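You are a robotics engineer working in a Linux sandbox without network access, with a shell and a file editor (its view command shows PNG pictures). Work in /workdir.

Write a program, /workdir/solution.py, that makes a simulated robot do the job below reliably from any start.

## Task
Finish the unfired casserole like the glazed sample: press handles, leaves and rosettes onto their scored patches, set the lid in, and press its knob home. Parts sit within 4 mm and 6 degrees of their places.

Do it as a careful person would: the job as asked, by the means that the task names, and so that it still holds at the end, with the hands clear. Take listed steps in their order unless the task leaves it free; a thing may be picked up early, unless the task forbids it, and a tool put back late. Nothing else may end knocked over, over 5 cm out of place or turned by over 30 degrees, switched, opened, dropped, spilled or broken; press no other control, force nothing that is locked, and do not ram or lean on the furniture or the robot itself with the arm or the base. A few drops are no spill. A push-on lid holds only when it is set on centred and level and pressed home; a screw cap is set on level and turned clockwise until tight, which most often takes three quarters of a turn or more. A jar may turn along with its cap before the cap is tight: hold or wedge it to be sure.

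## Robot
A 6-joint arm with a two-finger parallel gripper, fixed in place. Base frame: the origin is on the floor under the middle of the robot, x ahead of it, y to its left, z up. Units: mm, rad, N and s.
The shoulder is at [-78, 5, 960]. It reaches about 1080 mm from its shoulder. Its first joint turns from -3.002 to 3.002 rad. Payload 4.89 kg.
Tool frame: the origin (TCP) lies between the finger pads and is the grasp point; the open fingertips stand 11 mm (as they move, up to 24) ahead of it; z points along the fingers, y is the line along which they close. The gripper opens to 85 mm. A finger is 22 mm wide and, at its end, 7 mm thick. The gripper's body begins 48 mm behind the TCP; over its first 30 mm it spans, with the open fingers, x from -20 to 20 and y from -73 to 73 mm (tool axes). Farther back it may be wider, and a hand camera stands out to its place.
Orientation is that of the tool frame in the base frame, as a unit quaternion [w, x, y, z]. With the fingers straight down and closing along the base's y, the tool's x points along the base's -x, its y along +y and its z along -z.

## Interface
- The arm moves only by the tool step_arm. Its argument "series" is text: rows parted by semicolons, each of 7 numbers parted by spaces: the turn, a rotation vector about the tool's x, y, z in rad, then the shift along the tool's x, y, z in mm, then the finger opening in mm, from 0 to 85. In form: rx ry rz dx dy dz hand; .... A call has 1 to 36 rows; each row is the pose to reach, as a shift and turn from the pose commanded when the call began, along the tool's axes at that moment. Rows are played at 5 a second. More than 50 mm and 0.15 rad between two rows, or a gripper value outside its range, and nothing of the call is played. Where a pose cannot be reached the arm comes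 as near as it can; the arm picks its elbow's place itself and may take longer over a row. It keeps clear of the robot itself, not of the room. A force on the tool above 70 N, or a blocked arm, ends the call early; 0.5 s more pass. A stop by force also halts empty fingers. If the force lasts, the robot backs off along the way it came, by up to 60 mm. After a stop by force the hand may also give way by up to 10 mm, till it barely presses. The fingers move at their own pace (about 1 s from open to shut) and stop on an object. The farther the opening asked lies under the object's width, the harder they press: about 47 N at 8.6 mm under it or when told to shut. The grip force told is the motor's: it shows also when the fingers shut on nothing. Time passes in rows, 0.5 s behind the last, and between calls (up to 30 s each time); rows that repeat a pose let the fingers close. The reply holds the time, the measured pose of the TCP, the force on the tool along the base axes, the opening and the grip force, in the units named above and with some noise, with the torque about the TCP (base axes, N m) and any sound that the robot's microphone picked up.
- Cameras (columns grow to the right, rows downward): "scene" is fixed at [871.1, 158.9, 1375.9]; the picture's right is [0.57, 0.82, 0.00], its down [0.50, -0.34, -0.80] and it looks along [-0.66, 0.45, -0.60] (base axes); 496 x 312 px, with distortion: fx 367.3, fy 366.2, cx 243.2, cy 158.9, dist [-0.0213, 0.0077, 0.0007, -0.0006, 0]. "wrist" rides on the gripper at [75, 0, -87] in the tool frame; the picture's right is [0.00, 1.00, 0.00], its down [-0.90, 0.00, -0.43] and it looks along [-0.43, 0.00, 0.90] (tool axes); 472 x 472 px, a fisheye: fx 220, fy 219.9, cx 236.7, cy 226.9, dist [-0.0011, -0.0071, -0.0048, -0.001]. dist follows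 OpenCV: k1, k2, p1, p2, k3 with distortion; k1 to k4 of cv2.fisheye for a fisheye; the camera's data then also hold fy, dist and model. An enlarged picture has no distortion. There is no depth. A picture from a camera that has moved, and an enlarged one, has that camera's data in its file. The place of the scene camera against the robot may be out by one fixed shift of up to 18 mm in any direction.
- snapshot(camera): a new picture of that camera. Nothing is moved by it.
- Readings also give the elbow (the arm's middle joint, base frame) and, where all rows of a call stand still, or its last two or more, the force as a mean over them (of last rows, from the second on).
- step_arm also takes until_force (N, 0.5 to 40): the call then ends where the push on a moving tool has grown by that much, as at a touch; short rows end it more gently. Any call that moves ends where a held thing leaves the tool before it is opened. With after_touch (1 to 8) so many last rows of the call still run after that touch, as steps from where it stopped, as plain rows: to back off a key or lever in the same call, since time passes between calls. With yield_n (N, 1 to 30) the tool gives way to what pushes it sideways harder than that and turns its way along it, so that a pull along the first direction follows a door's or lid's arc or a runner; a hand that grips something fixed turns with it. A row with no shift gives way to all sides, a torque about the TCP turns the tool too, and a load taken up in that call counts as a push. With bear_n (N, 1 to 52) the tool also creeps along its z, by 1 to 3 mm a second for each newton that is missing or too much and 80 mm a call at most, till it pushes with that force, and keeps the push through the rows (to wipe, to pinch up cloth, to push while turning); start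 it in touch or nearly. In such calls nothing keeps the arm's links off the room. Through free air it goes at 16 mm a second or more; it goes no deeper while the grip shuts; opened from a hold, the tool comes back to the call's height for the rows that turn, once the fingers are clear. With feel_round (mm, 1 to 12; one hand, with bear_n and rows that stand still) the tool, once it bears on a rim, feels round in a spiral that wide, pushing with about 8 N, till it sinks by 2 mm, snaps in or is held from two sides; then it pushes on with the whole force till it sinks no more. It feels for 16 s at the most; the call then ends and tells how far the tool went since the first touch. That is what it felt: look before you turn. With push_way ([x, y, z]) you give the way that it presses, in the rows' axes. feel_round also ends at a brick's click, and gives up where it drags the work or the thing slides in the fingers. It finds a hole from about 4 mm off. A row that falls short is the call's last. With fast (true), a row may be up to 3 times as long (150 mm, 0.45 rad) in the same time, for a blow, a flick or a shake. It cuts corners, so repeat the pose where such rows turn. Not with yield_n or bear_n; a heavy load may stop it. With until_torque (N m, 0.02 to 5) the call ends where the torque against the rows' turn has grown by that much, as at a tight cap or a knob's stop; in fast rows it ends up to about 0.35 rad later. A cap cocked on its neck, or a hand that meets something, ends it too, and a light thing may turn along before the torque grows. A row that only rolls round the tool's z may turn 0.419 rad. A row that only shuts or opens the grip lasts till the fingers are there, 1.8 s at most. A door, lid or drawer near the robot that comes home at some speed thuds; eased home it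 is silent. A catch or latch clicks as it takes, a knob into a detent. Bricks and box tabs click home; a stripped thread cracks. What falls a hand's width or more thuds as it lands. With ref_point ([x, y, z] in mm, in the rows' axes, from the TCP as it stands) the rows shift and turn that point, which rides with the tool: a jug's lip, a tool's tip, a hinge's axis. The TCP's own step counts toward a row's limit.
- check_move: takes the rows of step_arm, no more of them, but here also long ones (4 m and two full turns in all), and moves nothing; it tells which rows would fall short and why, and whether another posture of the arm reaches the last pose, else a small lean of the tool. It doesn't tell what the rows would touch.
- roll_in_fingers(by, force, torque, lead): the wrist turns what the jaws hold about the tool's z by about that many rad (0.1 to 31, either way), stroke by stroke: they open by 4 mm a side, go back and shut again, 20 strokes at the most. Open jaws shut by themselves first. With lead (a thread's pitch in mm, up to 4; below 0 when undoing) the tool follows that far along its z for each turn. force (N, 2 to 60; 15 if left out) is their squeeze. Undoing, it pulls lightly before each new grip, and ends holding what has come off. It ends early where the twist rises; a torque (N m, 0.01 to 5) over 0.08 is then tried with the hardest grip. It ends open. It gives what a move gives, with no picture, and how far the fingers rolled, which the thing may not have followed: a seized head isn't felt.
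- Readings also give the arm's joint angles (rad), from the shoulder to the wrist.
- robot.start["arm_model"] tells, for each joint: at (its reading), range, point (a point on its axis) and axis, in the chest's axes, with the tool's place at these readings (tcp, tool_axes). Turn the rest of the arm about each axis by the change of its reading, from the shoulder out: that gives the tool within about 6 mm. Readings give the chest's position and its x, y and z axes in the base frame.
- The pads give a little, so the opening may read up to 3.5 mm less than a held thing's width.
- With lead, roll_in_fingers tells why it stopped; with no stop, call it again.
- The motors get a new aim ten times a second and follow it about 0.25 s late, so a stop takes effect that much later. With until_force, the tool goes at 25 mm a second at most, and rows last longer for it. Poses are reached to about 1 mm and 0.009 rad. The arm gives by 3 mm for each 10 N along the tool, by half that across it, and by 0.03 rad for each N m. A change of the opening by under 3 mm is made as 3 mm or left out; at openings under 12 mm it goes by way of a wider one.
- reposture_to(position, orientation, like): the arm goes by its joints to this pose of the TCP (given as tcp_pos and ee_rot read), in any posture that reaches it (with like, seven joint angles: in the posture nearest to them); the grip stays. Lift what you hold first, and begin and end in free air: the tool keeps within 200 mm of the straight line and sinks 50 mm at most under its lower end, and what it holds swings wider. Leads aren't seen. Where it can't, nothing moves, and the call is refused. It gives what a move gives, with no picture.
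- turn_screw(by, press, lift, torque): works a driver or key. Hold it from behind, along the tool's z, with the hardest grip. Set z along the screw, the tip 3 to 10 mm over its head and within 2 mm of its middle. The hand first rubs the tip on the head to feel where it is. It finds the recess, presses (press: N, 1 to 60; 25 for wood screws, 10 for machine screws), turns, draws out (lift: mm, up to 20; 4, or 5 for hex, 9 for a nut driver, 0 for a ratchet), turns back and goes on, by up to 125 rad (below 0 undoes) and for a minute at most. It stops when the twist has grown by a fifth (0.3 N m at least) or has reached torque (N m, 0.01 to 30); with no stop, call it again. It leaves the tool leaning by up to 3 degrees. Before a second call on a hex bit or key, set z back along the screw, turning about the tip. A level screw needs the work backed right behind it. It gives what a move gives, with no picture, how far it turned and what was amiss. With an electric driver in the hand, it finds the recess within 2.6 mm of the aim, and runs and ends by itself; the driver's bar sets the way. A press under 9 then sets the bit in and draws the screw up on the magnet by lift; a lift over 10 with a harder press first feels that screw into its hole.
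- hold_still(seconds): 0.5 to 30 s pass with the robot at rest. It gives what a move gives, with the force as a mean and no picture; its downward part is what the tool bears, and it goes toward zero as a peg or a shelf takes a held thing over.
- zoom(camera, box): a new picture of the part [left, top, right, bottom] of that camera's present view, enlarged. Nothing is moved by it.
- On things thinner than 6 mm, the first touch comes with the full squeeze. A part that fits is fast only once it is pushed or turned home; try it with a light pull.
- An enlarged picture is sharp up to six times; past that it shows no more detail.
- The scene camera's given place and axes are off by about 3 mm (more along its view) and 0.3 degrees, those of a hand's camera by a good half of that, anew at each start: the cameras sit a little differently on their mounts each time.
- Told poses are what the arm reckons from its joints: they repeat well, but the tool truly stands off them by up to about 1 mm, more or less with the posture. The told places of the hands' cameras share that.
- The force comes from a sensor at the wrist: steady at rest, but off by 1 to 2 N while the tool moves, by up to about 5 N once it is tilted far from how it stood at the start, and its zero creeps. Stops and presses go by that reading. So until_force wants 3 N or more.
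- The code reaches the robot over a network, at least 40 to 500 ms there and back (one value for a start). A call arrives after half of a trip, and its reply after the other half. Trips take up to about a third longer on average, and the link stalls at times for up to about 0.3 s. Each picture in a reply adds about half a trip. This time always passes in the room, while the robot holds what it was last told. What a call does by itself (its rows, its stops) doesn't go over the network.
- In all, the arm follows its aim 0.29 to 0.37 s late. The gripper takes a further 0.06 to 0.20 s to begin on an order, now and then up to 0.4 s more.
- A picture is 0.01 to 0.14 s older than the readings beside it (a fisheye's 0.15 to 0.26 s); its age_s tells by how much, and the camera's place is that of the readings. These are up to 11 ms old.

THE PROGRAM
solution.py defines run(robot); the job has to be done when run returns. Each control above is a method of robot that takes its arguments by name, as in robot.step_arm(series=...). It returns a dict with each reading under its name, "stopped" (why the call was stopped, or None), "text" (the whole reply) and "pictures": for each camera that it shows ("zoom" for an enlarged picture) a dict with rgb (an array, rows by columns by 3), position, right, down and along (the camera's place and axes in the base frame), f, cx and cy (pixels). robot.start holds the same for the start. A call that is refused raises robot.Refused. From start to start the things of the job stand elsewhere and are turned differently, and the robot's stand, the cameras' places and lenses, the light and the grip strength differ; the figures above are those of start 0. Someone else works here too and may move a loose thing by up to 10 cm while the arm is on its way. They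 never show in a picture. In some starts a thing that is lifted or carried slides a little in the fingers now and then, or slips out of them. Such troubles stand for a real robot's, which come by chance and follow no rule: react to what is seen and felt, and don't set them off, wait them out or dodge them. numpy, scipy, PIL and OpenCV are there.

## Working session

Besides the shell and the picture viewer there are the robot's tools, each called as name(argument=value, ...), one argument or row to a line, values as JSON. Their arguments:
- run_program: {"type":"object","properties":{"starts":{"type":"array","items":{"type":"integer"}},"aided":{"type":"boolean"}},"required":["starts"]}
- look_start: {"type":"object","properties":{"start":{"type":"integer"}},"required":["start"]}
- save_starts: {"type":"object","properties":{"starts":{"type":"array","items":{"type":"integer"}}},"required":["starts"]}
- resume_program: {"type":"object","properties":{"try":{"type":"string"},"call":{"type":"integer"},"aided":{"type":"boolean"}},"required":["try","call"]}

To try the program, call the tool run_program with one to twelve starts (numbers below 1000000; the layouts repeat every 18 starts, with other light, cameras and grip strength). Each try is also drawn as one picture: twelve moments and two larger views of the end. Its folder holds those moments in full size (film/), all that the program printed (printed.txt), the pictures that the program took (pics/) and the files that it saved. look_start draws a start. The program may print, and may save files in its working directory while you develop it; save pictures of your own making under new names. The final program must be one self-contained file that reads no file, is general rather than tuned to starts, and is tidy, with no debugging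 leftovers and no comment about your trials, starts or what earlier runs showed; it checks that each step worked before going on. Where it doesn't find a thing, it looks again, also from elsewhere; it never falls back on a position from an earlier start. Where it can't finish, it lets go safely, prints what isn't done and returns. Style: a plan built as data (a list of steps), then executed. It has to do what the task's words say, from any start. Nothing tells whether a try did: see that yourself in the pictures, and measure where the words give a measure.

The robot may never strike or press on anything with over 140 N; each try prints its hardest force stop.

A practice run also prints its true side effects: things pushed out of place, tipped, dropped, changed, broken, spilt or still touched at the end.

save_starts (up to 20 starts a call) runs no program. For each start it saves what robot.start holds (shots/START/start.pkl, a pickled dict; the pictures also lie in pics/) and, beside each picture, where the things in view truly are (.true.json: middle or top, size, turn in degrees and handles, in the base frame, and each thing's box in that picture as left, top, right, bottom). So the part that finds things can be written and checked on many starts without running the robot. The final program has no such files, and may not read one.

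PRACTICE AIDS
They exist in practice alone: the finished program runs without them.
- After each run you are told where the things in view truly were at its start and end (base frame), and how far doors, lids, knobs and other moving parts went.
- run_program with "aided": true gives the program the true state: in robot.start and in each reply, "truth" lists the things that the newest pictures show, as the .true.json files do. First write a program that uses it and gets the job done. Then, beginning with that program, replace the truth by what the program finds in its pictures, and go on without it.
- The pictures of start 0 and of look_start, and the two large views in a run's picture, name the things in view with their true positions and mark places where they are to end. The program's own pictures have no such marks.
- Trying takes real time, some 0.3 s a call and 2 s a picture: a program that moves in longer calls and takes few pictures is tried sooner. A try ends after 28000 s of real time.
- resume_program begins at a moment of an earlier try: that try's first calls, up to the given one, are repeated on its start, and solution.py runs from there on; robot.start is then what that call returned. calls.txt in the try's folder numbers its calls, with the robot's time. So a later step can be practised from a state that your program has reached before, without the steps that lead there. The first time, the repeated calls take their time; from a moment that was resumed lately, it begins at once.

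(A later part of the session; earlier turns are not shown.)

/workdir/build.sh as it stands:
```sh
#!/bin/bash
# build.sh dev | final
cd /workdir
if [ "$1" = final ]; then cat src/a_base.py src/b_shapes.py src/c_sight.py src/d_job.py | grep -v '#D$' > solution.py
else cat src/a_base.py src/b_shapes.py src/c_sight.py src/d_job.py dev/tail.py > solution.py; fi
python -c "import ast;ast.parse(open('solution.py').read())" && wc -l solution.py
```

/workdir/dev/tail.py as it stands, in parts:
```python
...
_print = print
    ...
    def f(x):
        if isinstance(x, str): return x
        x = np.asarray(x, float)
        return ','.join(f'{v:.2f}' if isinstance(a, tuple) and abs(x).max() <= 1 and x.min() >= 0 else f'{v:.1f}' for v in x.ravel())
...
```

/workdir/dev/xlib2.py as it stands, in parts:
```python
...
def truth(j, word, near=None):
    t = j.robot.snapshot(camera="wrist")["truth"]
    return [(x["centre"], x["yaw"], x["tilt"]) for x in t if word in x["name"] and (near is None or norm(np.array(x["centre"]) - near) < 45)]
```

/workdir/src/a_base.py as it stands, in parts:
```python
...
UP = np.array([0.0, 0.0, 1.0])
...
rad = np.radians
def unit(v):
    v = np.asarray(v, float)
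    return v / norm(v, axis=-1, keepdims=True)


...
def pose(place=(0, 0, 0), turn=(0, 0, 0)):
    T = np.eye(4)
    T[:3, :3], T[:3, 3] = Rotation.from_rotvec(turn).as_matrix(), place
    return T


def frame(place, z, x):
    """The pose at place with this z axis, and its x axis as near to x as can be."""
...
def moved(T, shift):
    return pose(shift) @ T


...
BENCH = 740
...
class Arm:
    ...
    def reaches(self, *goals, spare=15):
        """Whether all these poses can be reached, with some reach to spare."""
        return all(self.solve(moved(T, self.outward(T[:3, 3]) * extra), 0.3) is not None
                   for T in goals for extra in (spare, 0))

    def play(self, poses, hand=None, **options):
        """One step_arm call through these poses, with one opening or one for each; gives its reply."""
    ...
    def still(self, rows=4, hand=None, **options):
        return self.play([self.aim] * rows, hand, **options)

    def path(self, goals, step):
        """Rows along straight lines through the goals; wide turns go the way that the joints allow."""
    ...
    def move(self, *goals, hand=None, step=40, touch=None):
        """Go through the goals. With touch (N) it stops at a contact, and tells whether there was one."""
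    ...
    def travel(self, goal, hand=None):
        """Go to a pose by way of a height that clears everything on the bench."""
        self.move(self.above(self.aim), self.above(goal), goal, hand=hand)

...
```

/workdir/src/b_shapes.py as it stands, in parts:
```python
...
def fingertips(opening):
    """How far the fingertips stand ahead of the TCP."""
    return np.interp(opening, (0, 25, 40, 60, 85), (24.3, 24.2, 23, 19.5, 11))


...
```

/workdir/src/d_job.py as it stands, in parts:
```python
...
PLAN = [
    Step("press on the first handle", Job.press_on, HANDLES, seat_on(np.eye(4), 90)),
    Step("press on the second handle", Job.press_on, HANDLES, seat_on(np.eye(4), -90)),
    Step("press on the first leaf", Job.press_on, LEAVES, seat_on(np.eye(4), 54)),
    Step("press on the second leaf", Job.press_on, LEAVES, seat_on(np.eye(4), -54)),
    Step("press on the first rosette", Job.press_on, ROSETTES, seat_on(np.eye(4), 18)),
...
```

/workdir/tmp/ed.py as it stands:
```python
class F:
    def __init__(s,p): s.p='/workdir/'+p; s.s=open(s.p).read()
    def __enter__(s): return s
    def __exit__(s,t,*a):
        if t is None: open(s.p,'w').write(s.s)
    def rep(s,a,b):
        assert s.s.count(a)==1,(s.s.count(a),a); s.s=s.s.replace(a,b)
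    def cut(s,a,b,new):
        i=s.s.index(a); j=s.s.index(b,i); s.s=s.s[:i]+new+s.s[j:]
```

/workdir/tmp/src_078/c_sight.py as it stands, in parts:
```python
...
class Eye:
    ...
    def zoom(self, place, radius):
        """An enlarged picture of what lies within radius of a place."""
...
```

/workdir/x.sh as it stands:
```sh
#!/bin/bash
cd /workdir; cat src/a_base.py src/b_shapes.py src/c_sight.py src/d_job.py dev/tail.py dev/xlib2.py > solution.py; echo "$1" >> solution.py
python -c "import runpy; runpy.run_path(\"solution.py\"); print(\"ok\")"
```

View /workdir/tmp/m.png

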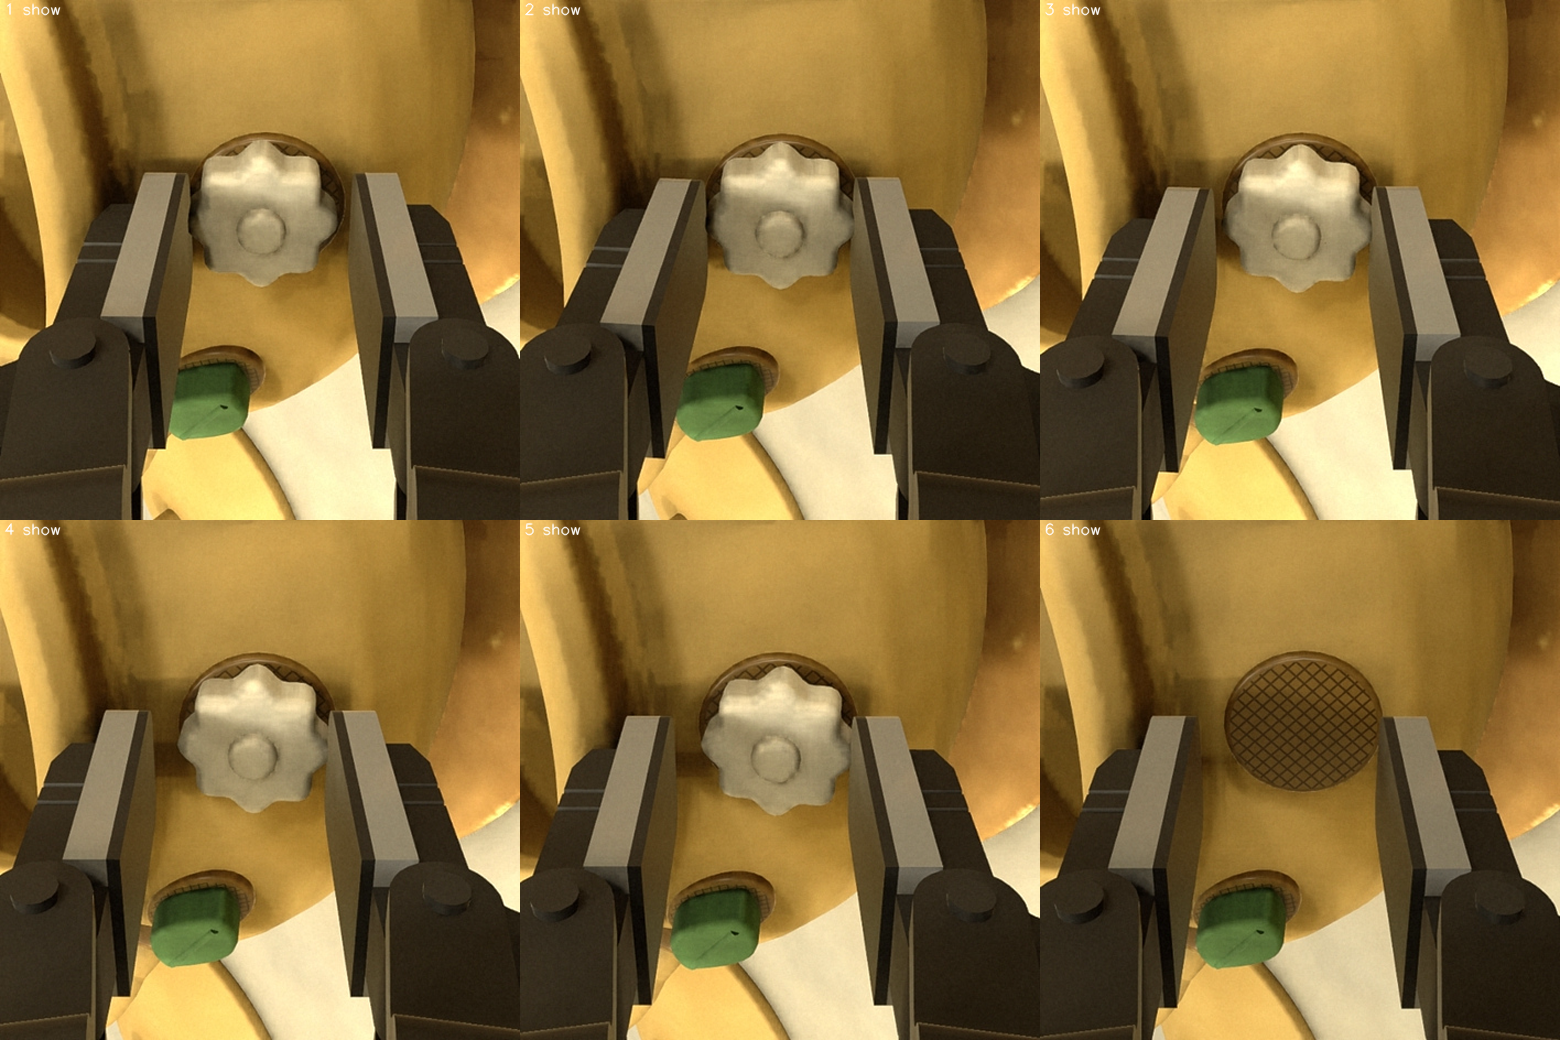

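```bash
cd /workdir && cat >> dev/xlib2.py <<'E'
def poke(j):
    a = j.arm; (c, yaw, _), = truth(j, "casserole"); j.pot = pose((c[0], c[1], BENCH), UP * rad(yaw - 90))
    for step in PLAN[5:1:-1]:
        S = j.pot @ step.seat; n = S[:3, 2]; dh = unit(n * n[2] - UP); word = step.kind.name
        opts = [frame(S[:3, 3] + dh * (step.kind.width / 2 + 7 + 4) + n * (3.5 + fingertips(0)), -n, s * S[:3, 0]) for s in (1, -1)]
        T = next(T for T in opts if a.reaches(T, moved(T, 45 * n)))
        a.travel(moved(T, 45 * n), hand=0); before = truth(j, word, S[:3, 3]) + truth(j, "casserole"); a.move(T, step=5); a.still(4); rest = a.force
        hit = a.move(moved(T, -8 * dh), step=0.5, touch=2.5); a.still(4); F = (a.force - rest) @ dh; gone = (T - a.tool)[:3, 3] @ dh
        a.move(T, step=2); a.move(moved(T, 45 * n), step=5); after = truth(j, word, S[:3, 3]) + truth(j, "casserole")
        _print(word, hit, "F %.1f gone %.1f" % (F, gone), [np.subtract(t[0][0], t[-1][0]).tolist() for t in (before, after)])
E
./x.sh 'body = poke'
```

```text
ok
```

resume_program(
  try="087_start64",
  call=284,
  aided=true,
)

```text
start 64: the program ran to its end; ended at 705 s after 52 calls; force stops 0; side effects: none; picture: runs/090_start64/film.png
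truly, at the start (base frame, mm): loop handle middle [555.0, 568.0, 780.0], turned 41.0 degrees; loop handle middle [607.0, 508.0, 780.0], turned 41.0 degrees; clay leaf middle [494.0, 516.0, 769.0], turned -49.0 degrees; clay leaf middle [546.0, 455.0, 769.0], turned -49.0 degrees; clay rosette middle [434.0, 464.0, 769.0], turned -49.0 degrees; clay rosette middle [486.0, 403.0, 769.0], turned -49.0 degrees; knobless lid middle [301.0, 934.0, 757.0], turned 103.0 degrees; clay knob middle [143.0, 748.0, 754.0], turned -154.0 degrees; slate slab middle [520.0, 486.0, 752.0], turned -49.0 degrees; red tape gun middle [704.0, 342.0, 769.0], turned 55.0 degrees
truly, at the end (base frame, mm): loop handle middle [315.0, 745.0, 843.0], turned 45.0 degrees; loop handle middle [455.0, 607.0, 844.0], turned 45.0 degrees; clay leaf middle [295.0, 688.0, 836.0], turned -98.0 degrees; clay leaf middle [399.0, 586.0, 836.0], turned -171.0 degrees; clay rosette middle [344.0, 594.0, 836.0], turned 63.0 degrees; clay rosette middle [302.0, 632.0, 834.0], turned 27.0 degrees; knobless lid middle [384.0, 674.0, 873.0], turned 89.0 degrees; clay knob middle [384.0, 674.0, 893.0], turned -169.0 degrees; slate slab middle [520.0, 486.0, 752.0], turned -49.0 degrees; unfired casserole middle [384.0, 675.0, 803.0], turned -45.0 degrees; red tape gun middle [704.0, 342.0, 769.0], turned 55.0 degrees
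rosette True F 0.2 gone 0.4 [[-82.0, -43.0, 31.0], [-82.0, -43.0, 31.0]]
rosette True F 0.2 gone 0.7 [[-40.0, -81.0, 33.0], [-40.0, -81.0, 33.0]]
leaf True F 1.4 gone 6.6 [[-89.0, 13.0, 33.0], [-89.0, 13.0, 33.0]]
leaf True F 0.5 gone 5.3 [[15.0, -89.0, 33.0], [15.0, -89.0, 33.0]]
```

```bash
cd /workdir && python - <<'E'
import sys; sys.path.insert(0,'tmp')
from ed import F
with F('dev/xlib2.py') as f:
    f.rep('''        hit = a.move(moved(T, -8 * dh), step=0.5, touch=2.5); a.still(4); F = (a.force - rest) @ dh; gone = (T - a.tool)[:3, 3] @ dh
''','''        for k in range(1, 13):
            a.play([moved(T, -0.75 * k * dh)] * 3); F = (a.force - rest) @ dh; gone = (T - a.tool)[:3, 3] @ dh; hit = F > 2.5
            if hit: break
''')
    f.rep("step.kind.width / 2 + 7 + 4","step.kind.width / 2 + 7 + 5")
E
./x.sh 'body = poke'
```

```text
ok
```

resume_program(
  try="087_start64",
  call=284,
  aided=true,
)

```text
start 64: the program ran to its end; ended at 724 s after 69 calls; force stops 0; side effects: none; picture: runs/091_start64/film.png
truly, at the start (base frame, mm): loop handle middle [555.0, 568.0, 780.0], turned 41.0 degrees; loop handle middle [607.0, 508.0, 780.0], turned 41.0 degrees; clay leaf middle [494.0, 516.0, 769.0], turned -49.0 degrees; clay leaf middle [546.0, 455.0, 769.0], turned -49.0 degrees; clay rosette middle [434.0, 464.0, 769.0], turned -49.0 degrees; clay rosette middle [486.0, 403.0, 769.0], turned -49.0 degrees; knobless lid middle [301.0, 934.0, 757.0], turned 103.0 degrees; clay knob middle [143.0, 748.0, 754.0], turned -154.0 degrees; slate slab middle [520.0, 486.0, 752.0], turned -49.0 degrees; red tape gun middle [704.0, 342.0, 769.0], turned 55.0 degrees
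truly, at the end (base frame, mm): loop handle middle [315.0, 745.0, 843.0], turned 45.0 degrees; loop handle middle [455.0, 607.0, 844.0], turned 45.0 degrees; clay leaf middle [295.0, 688.0, 836.0], turned -98.0 degrees; clay leaf middle [399.0, 586.0, 836.0], turned -171.0 degrees; clay rosette middle [344.0, 594.0, 836.0], turned 63.0 degrees; clay rosette middle [302.0, 632.0, 834.0], turned 27.0 degrees; knobless lid middle [385.0, 674.0, 873.0], turned 89.0 degrees; clay knob middle [385.0, 674.0, 893.0], turned -168.0 degrees; slate slab middle [520.0, 486.0, 752.0], turned -49.0 degrees; unfired casserole middle [384.0, 675.0, 803.0], turned -45.0 degrees; red tape gun middle [704.0, 342.0, 769.0], turned 55.0 degrees
rosette True F 3.0 gone 3.8 [[-82.0, -43.0, 31.0], [-82.0, -43.0, 31.0]]
rosette True F 2.7 gone 4.6 [[-40.0, -81.0, 33.0], [-40.0, -81.0, 33.0]]
leaf True F 3.5 gone 8.1 [[-89.0, 13.0, 33.0], [-89.0, 13.0, 33.0]]
leaf True F 3.6 gone 1.7 [[15.0, -89.0, 33.0], [15.0, -89.0, 33.0]]
```

```bash
cd /workdir && python - <<'E'
import sys; sys.path.insert(0,'tmp')
from ed import F
with F('dev/xlib2.py') as f:
    f.cut('        for k in range(1, 13):','        a.move(T, step=2)','''        seq = []
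        for k in range(1, 12):
            a.play([moved(T, -k * dh)] * 3); a.still(4); F = (a.force - rest) @ dh; gone = (T - a.tool)[:3, 3] @ dh; hit = F > 3.5
            seq.append("%.1f:%.1f" % (gone, F))
            if hit: break
        j.eye.zoom(S[:3, 3], 40); _print(*seq, truth(j, word, S[:3, 3]))
''')
E
./x.sh 'body = poke'
```

```text
ok
```

resume_program(
  try="087_start64",
  call=284,
  aided=true,
)

```text
start 64: the program ran to its end; ended at 769 s after 102 calls; force stops 0; side effects: none; picture: runs/092_start64/film.png
truly, at the start (base frame, mm): loop handle middle [555.0, 568.0, 780.0], turned 41.0 degrees; loop handle middle [607.0, 508.0, 780.0], turned 41.0 degrees; clay leaf middle [494.0, 516.0, 769.0], turned -49.0 degrees; clay leaf middle [546.0, 455.0, 769.0], turned -49.0 degrees; clay rosette middle [434.0, 464.0, 769.0], turned -49.0 degrees; clay rosette middle [486.0, 403.0, 769.0], turned -49.0 degrees; knobless lid middle [301.0, 934.0, 757.0], turned 103.0 degrees; clay knob middle [143.0, 748.0, 754.0], turned -154.0 degrees; slate slab middle [520.0, 486.0, 752.0], turned -49.0 degrees; red tape gun middle [704.0, 342.0, 769.0], turned 55.0 degrees
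truly, at the end (base frame, mm): loop handle middle [315.0, 745.0, 843.0], turned 45.0 degrees; loop handle middle [455.0, 607.0, 844.0], turned 45.0 degrees; clay leaf middle [295.0, 688.0, 836.0], turned -98.0 degrees; clay leaf middle [399.0, 586.0, 836.0], turned -171.0 degrees; clay rosette middle [344.0, 594.0, 836.0], turned 63.0 degrees; clay rosette middle [302.0, 632.0, 834.0], turned 27.0 degrees; knobless lid middle [384.0, 673.0, 873.0], turned 88.0 degrees; clay knob middle [384.0, 673.0, 893.0], turned -169.0 degrees; slate slab middle [520.0, 486.0, 752.0], turned -49.0 degrees; unfired casserole middle [384.0, 675.0, 803.0], turned -45.0 degrees; red tape gun middle [704.0, 342.0, 769.0], turned 55.0 degrees
1.7:-0.1 1.7:-0.1 3.1:1.2 3.3:2.7 3.7:4.4 [([302.0, 632.0, 834.0], 27.0, 46)]
rosette True F 4.4 gone 3.7 [[-82.0, -43.0, 31.0], [-82.0, -43.0, 31.0]]
1.1:-0.2 1.6:3.1 1.6:4.3 [([344.0, 594.0, 836.0], 63.0, 46)]
rosette True F 4.3 gone 1.6 [[-40.0, -81.0, 33.0], [-40.0, -81.0, 33.0]]
1.1:0.4 1.9:0.4 1.9:0.3 3.6:0.6 4.8:0.9 5.8:1.0 6.8:0.8 7.6:0.8 8.0:4.2 [([295.0, 689.0, 836.0], -98.0, 46)]
leaf True F 4.2 gone 8.0 [[-89.0, 13.0, 33.0], [-89.0, 14.0, 33.0]]
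0.5:-0.0 2.2:0.4 3.5:0.4 3.5:0.4 5.0:0.7 6.5:0.1 6.5:2.6 6.9:4.1 [([399.0, 586.0, 836.0], -171.0, 46)]
leaf True F 4.1 gone 6.9 [[15.0, -89.0, 33.0], [15.0, -89.0, 33.0]]
```

```bash
cd /workdir && ./build.sh final && wc -l solution.py src/* && cat src/d_job.py
```

```text
1421 solution.py
  1421 solution.py
   247 src/a_base.py
   154 src/b_shapes.py
   246 src/c_sight.py
   798 src/d_job.py
  2866 total


# ---------------------------------------------------------------- the things and their places


@dataclass(frozen=True, eq=False)
class Kind:
    """A kind of loose thing, and how it is pinched when it stands upright."""
    name: str
    shape: Shape
    paint: str
    folds: int              # it looks the same this many ways round
    width: float            # across the pinch
    grip: float             # the opening asked to hold it
    ease: float             # the opening that frees it
    pinch: float            # the height of the pinch over its foot
    depth: float = 0        # how far the pinch lies behind the fingertips
    sway: float = 0         # how far it may tip sideways on its foot, in degrees
    swivel: float = 0       # how far it may turn between the pads, in degrees
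    mark: object = None     # a line that shows on its upper face alone
    tips: tuple = (0,)      # by how many degrees it may lie tipped over
    topple: float = 50      # from how many degrees of tip it rights itself when it is let go

    def hold(self, lean):
        """The tool's pose in the thing's frame; the tool leans about the line along which the fingers close."""
        corner = max(0, 11 * np.sin(lean) - self.depth)
        pinch = pose((-corner, 0, self.pinch + corner), (0, lean, 0))
        return pinch @ frame(UP * (fingertips(self.width) - self.depth), -UP, (1, 0, 0))

    def stances(self):
        """The poses in which it may stand upright."""
        return turns(24 // self.folds if self.folds < ROUND else 1, 2 * np.pi / self.folds)

    def rests(self):
        """The poses in which it may lie."""
        return [turn @ rest for rest in map(self.shape.resting, self.tips) for turn in turns(12)]

    def middle(self, T):
        return apply(T, UP * self.shape.height / 2)


def turns(count, whole=2 * np.pi):
    return [pose(turn=UP * whole * i / count) for i in range(count)]


ROUND = 12
HANDLES = Kind("handle", HANDLE, "clay", 2, width=11.2, grip=8.4, ease=15.4, pinch=25, depth=13, sway=4, swivel=0.7,
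               tips=(0, 95), topple=9)
LEAVES = Kind("leaf", LEAF, "green", 2, width=16.8, grip=14, ease=22, pinch=2.2, swivel=2, mark=VEIN,
              tips=(0, 90, 180))
ROSETTES = Kind("rosette", ROSETTE, "white", 8, width=24, grip=21, ease=27.4, pinch=2.8, swivel=3, mark=BOSS,
                tips=(0, 90, 180))
LIDS = Kind("lid", LID, "clay", ROUND, width=15.6, grip=0, ease=36, pinch=25)
KNOBS = Kind("knob", KNOB, "clay", ROUND, width=37.2, grip=0, ease=56, pinch=20, depth=10, tips=(0, 70, 180), topple=15)


def arch_pinch(along, about):
    """A pinch across a handle's arch, at an angle along the arch and an angle about it."""
    spoke = np.array([np.cos(along), 0, np.sin(along)])
    way = np.sin(about) * spoke + (0, np.cos(about), 0)
    return 3.5 * UP + spoke * (21.2 - 2.3 * np.sin(about) ** 2), way, 11.4 + 4 * np.sin(about), 25 + 35 * np.sin(about)


# Where a fallen thing may be pinched: the middle of the pinch, its direction, its width and how slippery it is.
PINCHES = {HANDLES: [(1.5 * UP, level(0), 57.5, 50), *(arch_pinch(along, about) for along in rad([45, 90, 135])
                                                 for about in rad(np.arange(0, 180, 15)))],
           LEAVES: [(4 * UP, level(0), 32, 60), (4 * UP, level(np.pi / 2), 16.8, 15), (4 * UP, UP, 8.3, 10)],
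           ROSETTES: [(4 * UP, UP, 10, 20), *((4 * UP, way, 24, 15) for way in level(rad(np.arange(0, 180, 22.5))))],
           LIDS: [(29 * UP, way, 15.6, 20) for way in level(rad(np.arange(0, 180, 30)))],
           KNOBS: [(20 * UP, way, 37.2, 40) for way in level(rad(np.arange(0, 180, 15)))]}

# By how many degrees the hand may lean to pinch a fallen thing.
LEANS = (0, 15, -15, 30, -30, 44, -44, 52, -52, 60, -60)
# Where on the pads the middle of a pinch may lie: aside, and behind the fingertips.
PADS = ((0, 5), (0, 2), (6, 4), (-6, 4), (8, 2), (-8, 2), (9, 1), (-9, 1))

BAT_HEIGHT = 8.2
LID_SEAT = pose(UP * 116)
KNOB_SEAT = pose(UP * 23)


def offset(seat, T):
    """How far a thing is off its seat: shifts in mm and turns in degrees, in the seat's axes."""
    return np.r_[apply(inv(seat), T[:3, 3]), np.degrees(turn_of(inv(seat) @ T))]


def laid_on(seat, T):
    """T brought down onto the plane of the seat, keeping its sideways tip and its turn."""
    x, y, _, tip, _, turn = offset(seat, T)
    return seat @ pose((x, y, 0), rad([tip, 0, turn]))


def lean_of(T):
    """How many degrees a pose's z axis is from straight down."""
    return np.degrees(np.arccos(np.clip(-T[2, 2], -1, 1)))


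def lean_limit(up):
    """How many degrees the hand may lean when this direction in it is to point up: more with its camera on top."""
    return 44 + 16 * max(np.cos(bearing(up)), 0)


def way_out(tool):
    """Poses that take the hand back and up from a pose, and then stand it straight."""
    way = [moved(tool @ pose(-back * UP), up * UP) for back, up in ((10, 2), (25, 8), (40, 20), (40, 45))]
    return [*way, frame(way[-1][:3, 3], -UP, np.cross(UP, tool[:3, 1]))]


# ---------------------------------------------------------------- the job


class Job:
    """What is known of the bench, and the actions that the plan's steps are made of."""

    def __init__(self, robot):
        self.robot, self.arm = robot, Arm(robot)
        self.eye, self.chance = Eye(robot, self.arm), np.random.default_rng(0)
        self.pot = None         # the pot's pose
        self.slab = None        # the slab's pose
        self.bench = None       # the bench's colour
        self.haunts = {}        # for each kind, where to look for it first
        self.misses = []        # the places at which the fingers went for a thing in vain
        self.failed = []        # the tool's poses at pinches that failed
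        self.sought = None      # the kind that the present step is about
        self.held = None        # the kind of what is in the fingers
        self.way = []           # the poses through which it was carried
        self.begun = []         # the steps that were begun, each time anew
        self.placed = set()     # the steps whose things were left on their seats

    # ---- finding

    def survey(self):
        """Find the pot and the slab, and where the other things are likely to be."""
        scene = self.robot.start["pictures"]["scene"]
        eye, along = np.array(scene["position"]), np.array(scene["along"])
        aim = eye + along * (BENCH - eye[2]) / along[2]
        for centre in [aim, *(aim + 200 * level(rad(np.arange(0, 360, 90))))]:
            self.arm.travel(self.eye.stand(centre, 510), hand=85)
            view = self.eye.whole()
            self.bench = bench_colour(view, centre)
            clay, slate = view.paint("clay", self.bench), view.paint("slate", self.bench)
            pots = search(view, POT_HULL, clay, turns(1), disc(centre, 450, 6))
            slabs = search(view, SLAB, slate, turns(36, np.pi), disc(centre, 450, 8))
            note("survey", [round(s, 2) for s, _ in pots[:2] + slabs[:2]])  #D
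            if not pots or not slabs or pots[0][0] < 0.6:
                continue
            pot, self.slab = pots[0][1], fit([view], SLAB, slabs[0][1], (8, 8, 0, 0, 0, 4))
            if match(view, SLAB, self.slab, [(POT_HULL, pot)]) < 0.6:
                continue
            for kind in (HANDLES, LEAVES, ROSETTES):
                self.haunts[kind] = [self.slab[:3, 3]]
            places = self.open_places(view, pot, disc(pot[:3, 3], 420, 3))
            for kind in (LIDS, KNOBS):
                self.haunts[kind] = [T[:3, 3] for _, T in search(view, kind.shape, clay, turns(1), places)[:2]]
                note("  ", kind.name, *(p[:2] for p in self.haunts[kind]))  #D
            if self.measure_pot(pot):
                return
        raise Trouble("the casserole and the slab were not found")

    def measure_pot(self, pot):
        """Fix the pot's pose, and the camera's true place on the hand, from several sides."""
        self.arm.travel(self.eye.stand(pot[:3, 3], 400))
        view = self.eye.zoom(apply(pot, UP * 70), 135)
        spots = [(view.paint(step.kind.paint, self.bench), step.kind.middle(step.seat)) for step in self.placed]
        pot = facing(view, fit([view], POT, pot, (8, 8, 0, 0, 0, 0)), spots)
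        views = [self.look_at_pot(pot, degrees) for degrees in (50, 0, -50)]
        terms = np.vstack([np.hstack([np.eye(3)[:, :2], -view.tool[:3, :3]]) for view in views])
        for spread in ((4, 4, 4, 0, 0, 2), (1.5, 1.5, 1.5, 0, 0, 1)):
            views = [View(view.picture, view.tool, view.opening, self.eye.mount) for view in views]
            fits = [fit([view], POT, pot, spread) for view in views]
            places = np.concatenate([T[:3, 3] - UP * BENCH for T in fits])
            x, y, *shift = np.linalg.lstsq(terms, places, rcond=None)[0]
            pot = pose((x, y, BENCH), UP * bearing(sum(T[:3, 0] for T in fits)))
            self.eye.mount = self.eye.mount + shift
        note("pot", pot[:2, 3], np.degrees(bearing(pot[:3, 0])), "mount", self.eye.mount, [round(match(view, POT, T), 2) for view, T in zip(views, fits)])  #D
        if min(match(view, POT, T) for view, T in zip(views, fits)) < 0.6 or norm(self.eye.mount) > 15:
            self.eye.mount = np.zeros(3)
            return False
        self.pot = pot
        return True

    def look_at_pot(self, pot, degrees):
        """A view of the whole pot from above and from this side of its front."""
        front, middle = bearing(pot[:3, 0]), apply(pot, UP * 100)
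        side = unit(level(front + rad(degrees)) + 1.45 * UP)
        if self.arm.aim[2, 3] < BENCH + 135:
            self.arm.move(self.arm.above(self.arm.aim))
        self.arm.move(self.eye.stand(middle, 270, side, level(front - 0.8 * rad(degrees))), hand=85)
        return self.eye.zoom(middle, 135)

    def track_pot(self, view, covers=()):
        """Follow the pot, which slides a little under a push."""
        pot = fit([view], POT, self.pot, (3, 3, 0, 0, 0, 1.5), covers)
        self.pot = pot if match(view, POT, pot, covers) > 0.5 else None
        if self.pot is None:
            raise Trouble("the casserole is not where it was")

    def open_places(self, view, pot, places):
        """These places set down on the slab, the bat or the bench, without those that the pot hides."""
        on_slab = (abs(apply(inv(self.slab), places)[:, :2]) < (85, 120)).all(1)
        on_bat = norm(apply(inv(pot), places)[:, :2], axis=1) < 110
        places = np.column_stack([places[:, :2], BENCH + SLAB.height * on_slab + BAT_HEIGHT * on_bat])
        return places[~POT_HULL.hides(apply(inv(pot), places + 10 * UP), apply(inv(pot), view.eye))]

    def sees(self, view, kind, T, covers=(), least=0.58):
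        """Whether the view shows the outline and the colour of such a thing at pose T."""
        edges = match(view, kind.shape, T, covers)
        paint = filled(view, kind.shape, T, view.paint(kind.paint, self.bench, shaded=True), covers)
        view.picture["log"]["seen"] = edges, paint  #D
        return edges > least and paint > 0.3

    def look_from(self, side, place, radius):
        """A view of a place from this side, or None where the arm does not get there."""
        for distance in (400, 320, 250):
            with suppress(OutOfReach):
                tool = self.eye.stand(place, distance, side)
                if self.room(tool, 85) > 25:
                    self.arm.travel(tool, hand=85)
                    return self.eye.zoom(place, radius)
        return None

    def slants(self, place):
        """Sides from which a place is seen aslant, past the pot and not from beyond."""
        sides = unit(level(bearing(place - self.pot[:3, 3]) + rad([45, -45, 0, 90, -90, 135, -135, 180])) + 1.1 * UP)
        return [side for side in sides if side @ self.arm.outward(place) < 0.3
                and not POT.hides(apply(inv(self.pot), [place]), apply(inv(self.pot), place + 400 * side))[0]]

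    def look_for(self, kind, centre, side):
        """A loose thing of this kind near a place: its pose and whether it stands upright, or None."""
        wide = self.look_from(side, centre, 195)
        if wide is None:
            return None
        paint, places = wide.paint(kind.paint, self.bench), self.open_places(wide, self.pot, disc(centre, 195, 2.5))
        for _, guess in search(wide, kind.shape, paint, kind.stances(), places):
            view = self.eye.zoom(kind.middle(guess), kind.shape.radius + 25)
            thing = fit([view], kind.shape, guess, (3, 3, 0, 0, 0, 8 * (kind.folds < ROUND)))
            face_up = kind.mark is None or marked(view, thing, kind.mark)
            if face_up and self.sees(view, kind, thing, least=0.85) and not self.missed(thing):
                note("  ", "found", kind.name, thing[:3, 3], np.degrees(bearing(thing[:3, 0])))  #D
                return thing, True
        guesses = search(wide, kind.shape, paint, kind.rests(), places, least=0.12)
        spots = [np.r_[kind.middle(T)[:2], lowest(T, kind.shape.points)] for _, T in guesses]
        if kind.folds == ROUND and norm((centre - self.pot[:3, 3])[:2]) < 90:
            spots.insert(0, np.r_[centre[:2], BENCH + 125])
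        for spot, view in [(spot, self.eye.zoom(spot, kind.shape.radius + 35)) for spot in spots]:
            thing = self.locate(kind, spot, view)
            if thing is not None and self.missed(thing) < 6:
                return thing, False
        return None

    def missed(self, thing):
        """How often the fingers have gone for something at this pose in vain."""
        return sum(norm(thing[:3, 3] - miss) < 8 for miss in self.misses)

    def locate(self, kind, spot, view):
        """The pose of a thing that lies anyhow near a spot, from a view of it and two more; None if it isn't there."""
        shape, covers, views = kind.shape, self.solids(), [view]

        def refit(T, across, up, tilt):
            return fit(views, shape, T, (across, across, up, tilt, tilt, tilt), covers, pose(kind.middle(T)))

        def merit(T):
            marks = [marked(v, T, kind.mark) for v in views
                     if kind.mark is not None and unit(v.eye - T[:3, 3]) @ T[:3, 2] > 0.3]
            edges = np.mean([match(v, shape, T, covers) for v in views])
            buried = np.mean(self.gaps(apply(T, shape.points[::20])) < -3.5)
            return edges - 1.5 * buried + 0.2 * any(marks) - 0.1 * bool(marks)

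        guesses = [moved(rest, spot + self.chance.normal(0, shape.radius / 5, 3) * (1, 1, 0))
                   for rest in kind.rests() * (6 // len(kind.tips))]
        guesses = [refit(T, shape.radius / 4, 0, 15) for T in guesses]
        guesses = [T for T in guesses if self.sees(view, kind, T, covers, least=0.65)]
        if not guesses:
            return None
        middle = kind.middle(max(guesses, key=merit))
< truncated lines 284-512 >

        def cramp(way):
            end = np.r_[middle[:2], BENCH + 4] + 50 * way
            return 2 * max(norm(end - self.pot[:3, 3]), 165) - self.gaps([end])[0]

        ways = [way for way in level(rad(np.arange(0, 360, 12)))
                if min(self.gaps(points + 3 * UP + way * gone).min() for gone in range(10, 60, 10)) > -4]
        stances = list(product((0, 6, -6, 12, -12), (2.5, 5, 11), (0, 0.3, 0.6, 0.95), turns(8)))
        for way, (aside, height, lean, turn) in product(sorted(ways, key=cramp), stances):
            tool = frame(middle + aside * np.cross(UP, way), -UP - lean * away, away) @ turn @ pose(-fingertips(0) * UP)
            tool = moved(tool, (points[:, 2].min() + height - lowest(tool, hand)) * UP)
            if self.room(tool, 0) < 0.5:
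                continue
            touch = next((gone for gone in range(-50, 0, 2)
                          if kind.shape.distance(apply(inv(thing) @ moved(tool, gone * way), hand)).min() < 0), None)
            stroke = [moved(tool, (touch + gone) * way) for gone in range(-7, 50, 7)] if touch else []
            path = stroke and [*way_out(stroke[0]), *stroke, *way_out(stroke[-1])]
            if path and all(self.room(T, 0) > 0.5 for T in path) and self.arm.reaches(*path, spare=5):
                note("   nudge", np.degrees(bearing(way)), aside, height, lean, touch)  #D
                return stroke
        raise Trouble(f"the {kind.name} can be neither pinched nor pushed as it lies")

    def reach_in(self, kind, tool, opening):
        """Bring the fingers to a pose beside a thing, feeling for anything in their way."""
        arm, (above, leaning, *way) = self.arm, way_out(tool)[::-1]
        arm.travel(above, hand=opening)
        if arm.move(leaning, touch=10) or arm.move(*way, tool, step=5, touch=4) and norm((arm.tool - tool)[:3, 3]) > 2:
            raise Trouble(f"the fingers met something beside the {kind.name}")

    def back_out(self):
        way = way_out(self.arm.aim)
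        self.arm.withdraw((way[2] - self.arm.aim)[:3, 3])
        self.arm.move(*way[3:])

    def nudge(self, kind, thing):
        """Push a thing that cannot be pinched where it lies out of its corner."""
        stroke = self.plan_nudge(kind, thing)
        self.reach_in(kind, stroke[0], 0)
        self.arm.move(stroke[-1], step=3, touch=10)
        note("   pushed", norm((self.arm.aim - stroke[0])[:3, 3]))  #D
        self.arm.withdraw((stroke[0] - stroke[1])[:3, 3] / 2)
        self.back_out()
        self.track_pot(self.look_at_pot(self.pot, 0))

    def set_right(self, kind, thing):
        """Pinch a thing as it lies, and set it down on a free place of the slab, as nearly upright as the hand can."""
        arm, place = self.arm, self.free_place()
        plan = self.plan_regrasp(kind, thing, place)
        if plan is None:
            return self.nudge(kind, thing)
        start, end, width = plan
        self.failed.append(start)
        self.reach_in(kind, start, width + 7)
        self.held, self.way = replace(kind, grip=width - 3, ease=width + 7), [arm.aim]
        for grip in width - np.array([3, 6, 8]):
            arm.still(6, grip)
            if arm.width > grip + 2:
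                break
        self.held = replace(self.held, width=arm.width, grip=grip)
        note("   width", arm.width, arm.squeeze)  #D
        self.carry(*way_out(start))
        base = frame(apply(arm.aim, UP * (fingertips(width) + 30)), UP, -arm.outward(start[:3, 3]))
        way_in = way_out(end)[::-1]
        if kind.folds < ROUND:
            self.carry(*self.round_the_pot(inv(base) @ arm.aim, frame(place, UP, -arm.outward(place))))
        else:
            self.carry(arm.above(arm.aim), arm.above(way_in[0]))
        self.carry(way_in[0], moved(end, 45 * UP), moved(end, 10 * UP))
        touch = arm.feel(-UP, 20, force=2.5, step=1)
        self.remember(place)
        self.failed, self.misses = [], []
        self.leave()
        arm.play([touch] * 5, width + 10)
        self.back_out()

    # ---- handles, leaves and rosettes

    def look_at_patch(self, kind, seat, guess, spread):
        """Follow the pot, and find the part that lies on the patch between the fingers. None if it isn't seen."""
        self.track_pot(self.eye.zoom(apply(self.pot, 0.6 * seat[:3, 3] + 48 * UP), 110), [(kind.shape, guess)])
        view = self.eye.zoom(kind.middle(self.pot @ seat), 40)
        part = fit([view], kind.shape, laid_on(self.pot @ seat, guess), spread)
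        self.pot = fit([view], POT, self.pot, (1, 1, 0, 0, 0, 1), [(kind.shape, part)])
        return part if self.sees(view, kind, part) else None

    def touch_patch(self, kind, seat, hold):
        """Rest the held part on its patch, correcting till it lies true. Gives the hold as it then is."""
        arm = self.arm
        for _ in range(5):
            place = self.pot @ seat
            arm.move(place @ pose(8 * UP) @ hold)
            self.check_hold()
            arm.feel(-place[:3, 2], 18, force=2, step=0.5)
            part = self.look_at_patch(kind, seat, arm.tool @ inv(hold), (2.5, 1.5, 0, kind.sway, 0, kind.swivel))
            if part is None:
                raise Trouble(f"the {kind.name} sits askew in the fingers")
            hold, error = inv(part) @ arm.tool, offset(self.pot @ seat, part)
            note("   touch", error[[0, 1, 3, 5]], "proud", offset(place, arm.tool @ inv(self.nominal))[2])  #D
            if norm(error[:2]) < 1.7 and norm(error[3:]) < 3:
                return hold
            arm.move(moved(arm.aim, 6 * place[:3, 2]))
        raise Trouble(f"the {kind.name} does not come to lie true on its patch")

    def stick(self, step, seat, nominal):
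        """Press the held part on and ease the fingers; if it is seen to slide, pinch it again and press harder."""
        arm, kind, hold = self.arm, step.kind, nominal
        for force in np.linspace(2.5, 6, 8):
            hold = self.touch_patch(kind, seat, hold)
            normal, touch = (self.pot @ seat)[:3, 2], arm.tool
            downhill = unit(normal * normal[2] - UP)
            arm.bear(-normal, force)
            note("   force", arm.push(-normal))  #D
            arm.still(5, kind.ease)
            drift = min((arm.tool - touch)[:3, 3] @ downhill, 0)
            arm.play([moved(arm.aim, 2 * normal * (not kind.sway) - drift * downhill)] * 3)
            play, centred = (arm.width - kind.width) / 2, laid_on(self.pot @ seat, arm.tool @ inv(hold))
            spread = (2.5, 2.5, 0, kind.sway, 0, 2 * kind.swivel)
            part = self.look_at_patch(kind, seat, moved(centred, downhill * play / 2), spread)
            if part is None:
                note("   unseen")  #D
                part = moved(centred, downhill * play)
            slide = (apply(part, UP * kind.pinch) - apply(centred, UP * kind.pinch)) @ downhill
            error = offset(self.pot @ seat, part)
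            note("   eased", error[[0, 1, 3, 5]], "gap", play - slide)  #D
            if play - slide > 0.8 and norm(error[:2]) < 2.7 and norm(error[3:]) < 4:
                self.leave(step)
                arm.withdraw(slide * downhill + normal, hand=max(kind.ease, 25))
                return
            proud = np.clip(offset(np.eye(4), hold @ inv(nominal))[2], -5, 5) if kind.sway else 0
            hold = pose(UP * proud) @ nominal
            across = apply(inv(self.pot @ seat) @ centred, UP * kind.pinch)[1]
            again = self.pot @ seat @ pose((error[0], across, 0.3)) @ hold
            arm.play(arm.path([again], 5) + [again] * 2)
            self.grasp()
        raise Trouble(f"the {kind.name} does not stay on its patch")

    def press_on(self, step):
        """Take a part to its patch, and press it on till it stays there when the fingers open."""
        hold, seat = self.pick(step)
        self.nominal = hold  #D
        over = self.pot @ seat @ pose(45 * UP)
        self.carry(*self.round_the_pot(hold, over), over @ hold)
        self.track_pot(self.eye.zoom(apply(self.pot, 0.6 * seat[:3, 3] + 48 * UP), 110), [(step.kind.shape, over)])
        self.stick(step, seat, hold)
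        self.arm.withdraw(20 * over[:3, 2], step=3)
        self.arm.withdraw(25 * over[:3, 2])

    # ---- lid and knob

    def measure_hold(self, kind, hold):
        """The tool's pose in the frame of the round thing that it holds up."""
        guess = self.arm.tool @ inv(hold)
        view = self.eye.zoom(kind.middle(guess), kind.shape.radius + 15)
        thing = fit([view], kind.shape, guess, (3, 0.7, 3, 0, 4, 0), axes=guess @ pose(UP * kind.pinch))
        note("   in hand", offset(guess, thing)[:5])  #D
        if not self.sees(view, kind, thing):
            raise Trouble(f"the {kind.name} sits askew in the fingers")
        return inv(thing) @ self.arm.tool

    def lower_onto(self, step, sight):
        """Take a round thing and rest it on its seat, which sight finds. Gives the tool's pose at the touch."""
        arm, kind = self.arm, step.kind
        hold, seat = self.pick(step)
        over = self.pot @ seat @ pose(32 * UP)
        self.carry(at_height(arm.aim @ inv(hold), over[2, 3]) @ hold, over @ hold)
        for _ in range(4):
            hold = self.measure_hold(kind, hold)
            place = sight(seat, [(kind.shape, arm.tool @ inv(hold))])
            arm.move(place @ pose(18 * UP) @ hold)
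            touch = arm.feel(-UP, 28, force=3, step=1.5)
            note("   touch", offset(place, touch @ inv(hold))[:3])  #D
            if offset(place, touch @ inv(hold))[2] < 4:
                return touch
            arm.move(place @ pose(32 * UP) @ hold)
            self.check_hold()
        raise Trouble(f"the {kind.name} does not go down onto its seat")

    def sight_mouth(self, seat, covers):
        self.track_pot(self.eye.zoom(apply(self.pot, 100 * UP), 125), covers)
        return self.pot @ seat

    def sight_stub(self, seat, covers):
        self.sight_mouth(seat, covers + [(LID, self.pot @ LID_SEAT)])
        view, covers = self.eye.zoom(apply(self.pot, 125 * UP), 90), covers + [(POT, self.pot)]
        lid = fit_in_gap(view, LID, self.pot @ seat @ inv(KNOB_SEAT), covers)
        note("   lid", offset(self.pot @ seat, lid)[:2])  #D
        if marked(view, self.pot, GALLERY) or not self.sees(view, LIDS, lid, covers):
            raise Trouble("the lid is not seen in the casserole")
        return lid @ KNOB_SEAT

    def set_in(self, step):
        """Take the lid by its stub and lower it into the pot's mouth."""
        touch = self.lower_onto(step, self.sight_mouth)
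        self.leave(step)
        self.arm.play([touch] * 5, step.kind.ease)
        self.arm.withdraw(50 * UP)

    def press_home(self, step):
        """Lower the knob onto the lid's stub and push till it snaps home."""
        arm = self.arm
        touch = self.lower_onto(step, self.sight_stub)
        while "snap" not in arm.play([moved(arm.aim, -2.5 * UP)] * 4)["text"]:
            if arm.push(-UP) > 55 or arm.aim[2, 3] < touch[2, 3] - 30:
                raise Trouble("the knob does not snap home")
        note("   snap", arm.push(-UP))  #D
        self.leave(step)
        arm.play([moved(touch, -2 * UP)] * 3)
        arm.still(4, step.kind.ease)
        arm.withdraw(50 * UP)

    # ---- checking

    def is_done(self, step):
        """Whether the step's thing is seen sitting true on its seat, from one side or another."""
        kind, is_round = step.kind, step.kind.folds == ROUND
        side = 0.55 * np.degrees(bearing(step.seat[:3, 3]))
        for degrees in (side, side - np.copysign(30, side)):
            self.track_pot(self.look_at_pot(self.pot, degrees))
            seat, covers = self.pot @ step.seat, self.solids(but=step) * (kind is LIDS)
            view = self.eye.zoom(kind.middle(seat), kind.shape.radius + 20)
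            thing = fit([view], kind.shape, seat, (2, 2, 0, kind.sway / 3, 0, 3 * (not is_round)), covers)
            error, gaping = offset(seat, thing), kind is LIDS and marked(view, self.pot, GALLERY)
            seen = self.sees(view, kind, thing, covers) and not gaping
            note("   check", error[[0, 1, 3, 5]], view.picture["log"]["seen"])  #D
            if seen and norm(error[:3]) < 4 and norm(error[3:]) < 6:
                return True
        return False

    def finish(self, step, tries=12):
        """Do a step, anew after any trouble, till it is seen to be done."""
        self.sought = step.kind
        while tries > 0:
            tries -= 1
            try:
                if self.pot is None:
                    self.survey()
                if step in (self.placed if step.kind is KNOBS else self.begun) and self.is_done(step):
                    self.placed.add(step)
                    return True
                if step in self.placed:
                    print(f"{step.text}: the {step.kind.name} is not on its seat")
                    self.remember(apply(self.pot @ step.seat, 80 * UP))
                self.placed.discard(step)
                self.begun.append(step)
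                step.action(self, step)
            except (Trouble, self.robot.Refused) as trouble:
                print(f"{step.text}: {trouble}")
                self.let_go()
                tries -= 3 * isinstance(trouble, Lost)
        return False

    def review(self, steps):
        """Go over these steps, doing again what has come undone, till a round finds them all done."""
        for _ in range(4):
            before = len(self.begun)
            if not all(self.finish(step) for step in steps):
                break
            if len(self.begun) == before:
                return True
        return False


@dataclass(frozen=True, eq=False)
class Step:
    text: str
    action: callable
    kind: Kind
    seat: np.ndarray        # in the pot's frame
    review: bool = False    # whether all the work so far is looked over after it


PLAN = [
    Step("press on the first handle", Job.press_on, HANDLES, seat_on(np.eye(4), 90)),
    Step("press on the second handle", Job.press_on, HANDLES, seat_on(np.eye(4), -90)),
    Step("press on the first leaf", Job.press_on, LEAVES, seat_on(np.eye(4), 54)),
    Step("press on the second leaf", Job.press_on, LEAVES, seat_on(np.eye(4), -54)),
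    Step("press on the first rosette", Job.press_on, ROSETTES, seat_on(np.eye(4), 18)),
    Step("press on the second rosette", Job.press_on, ROSETTES, seat_on(np.eye(4), -18), review=True),
    Step("set the lid in", Job.set_in, LIDS, LID_SEAT),
    Step("press the knob home", Job.press_home, KNOBS, LID_SEAT @ KNOB_SEAT, review=True),
]


def run(robot):
    job = Job(robot)
    try:
        for count, step in enumerate(PLAN, 1):
            if not job.finish(step) or step.review and not job.review(PLAN[:count]):
                undone = [other for other in PLAN if other not in job.placed] or [step]
                print("Not done:", "; ".join(other.text for other in undone))
                return
    finally:
        job.let_go()
    print("The casserole is finished.")
```

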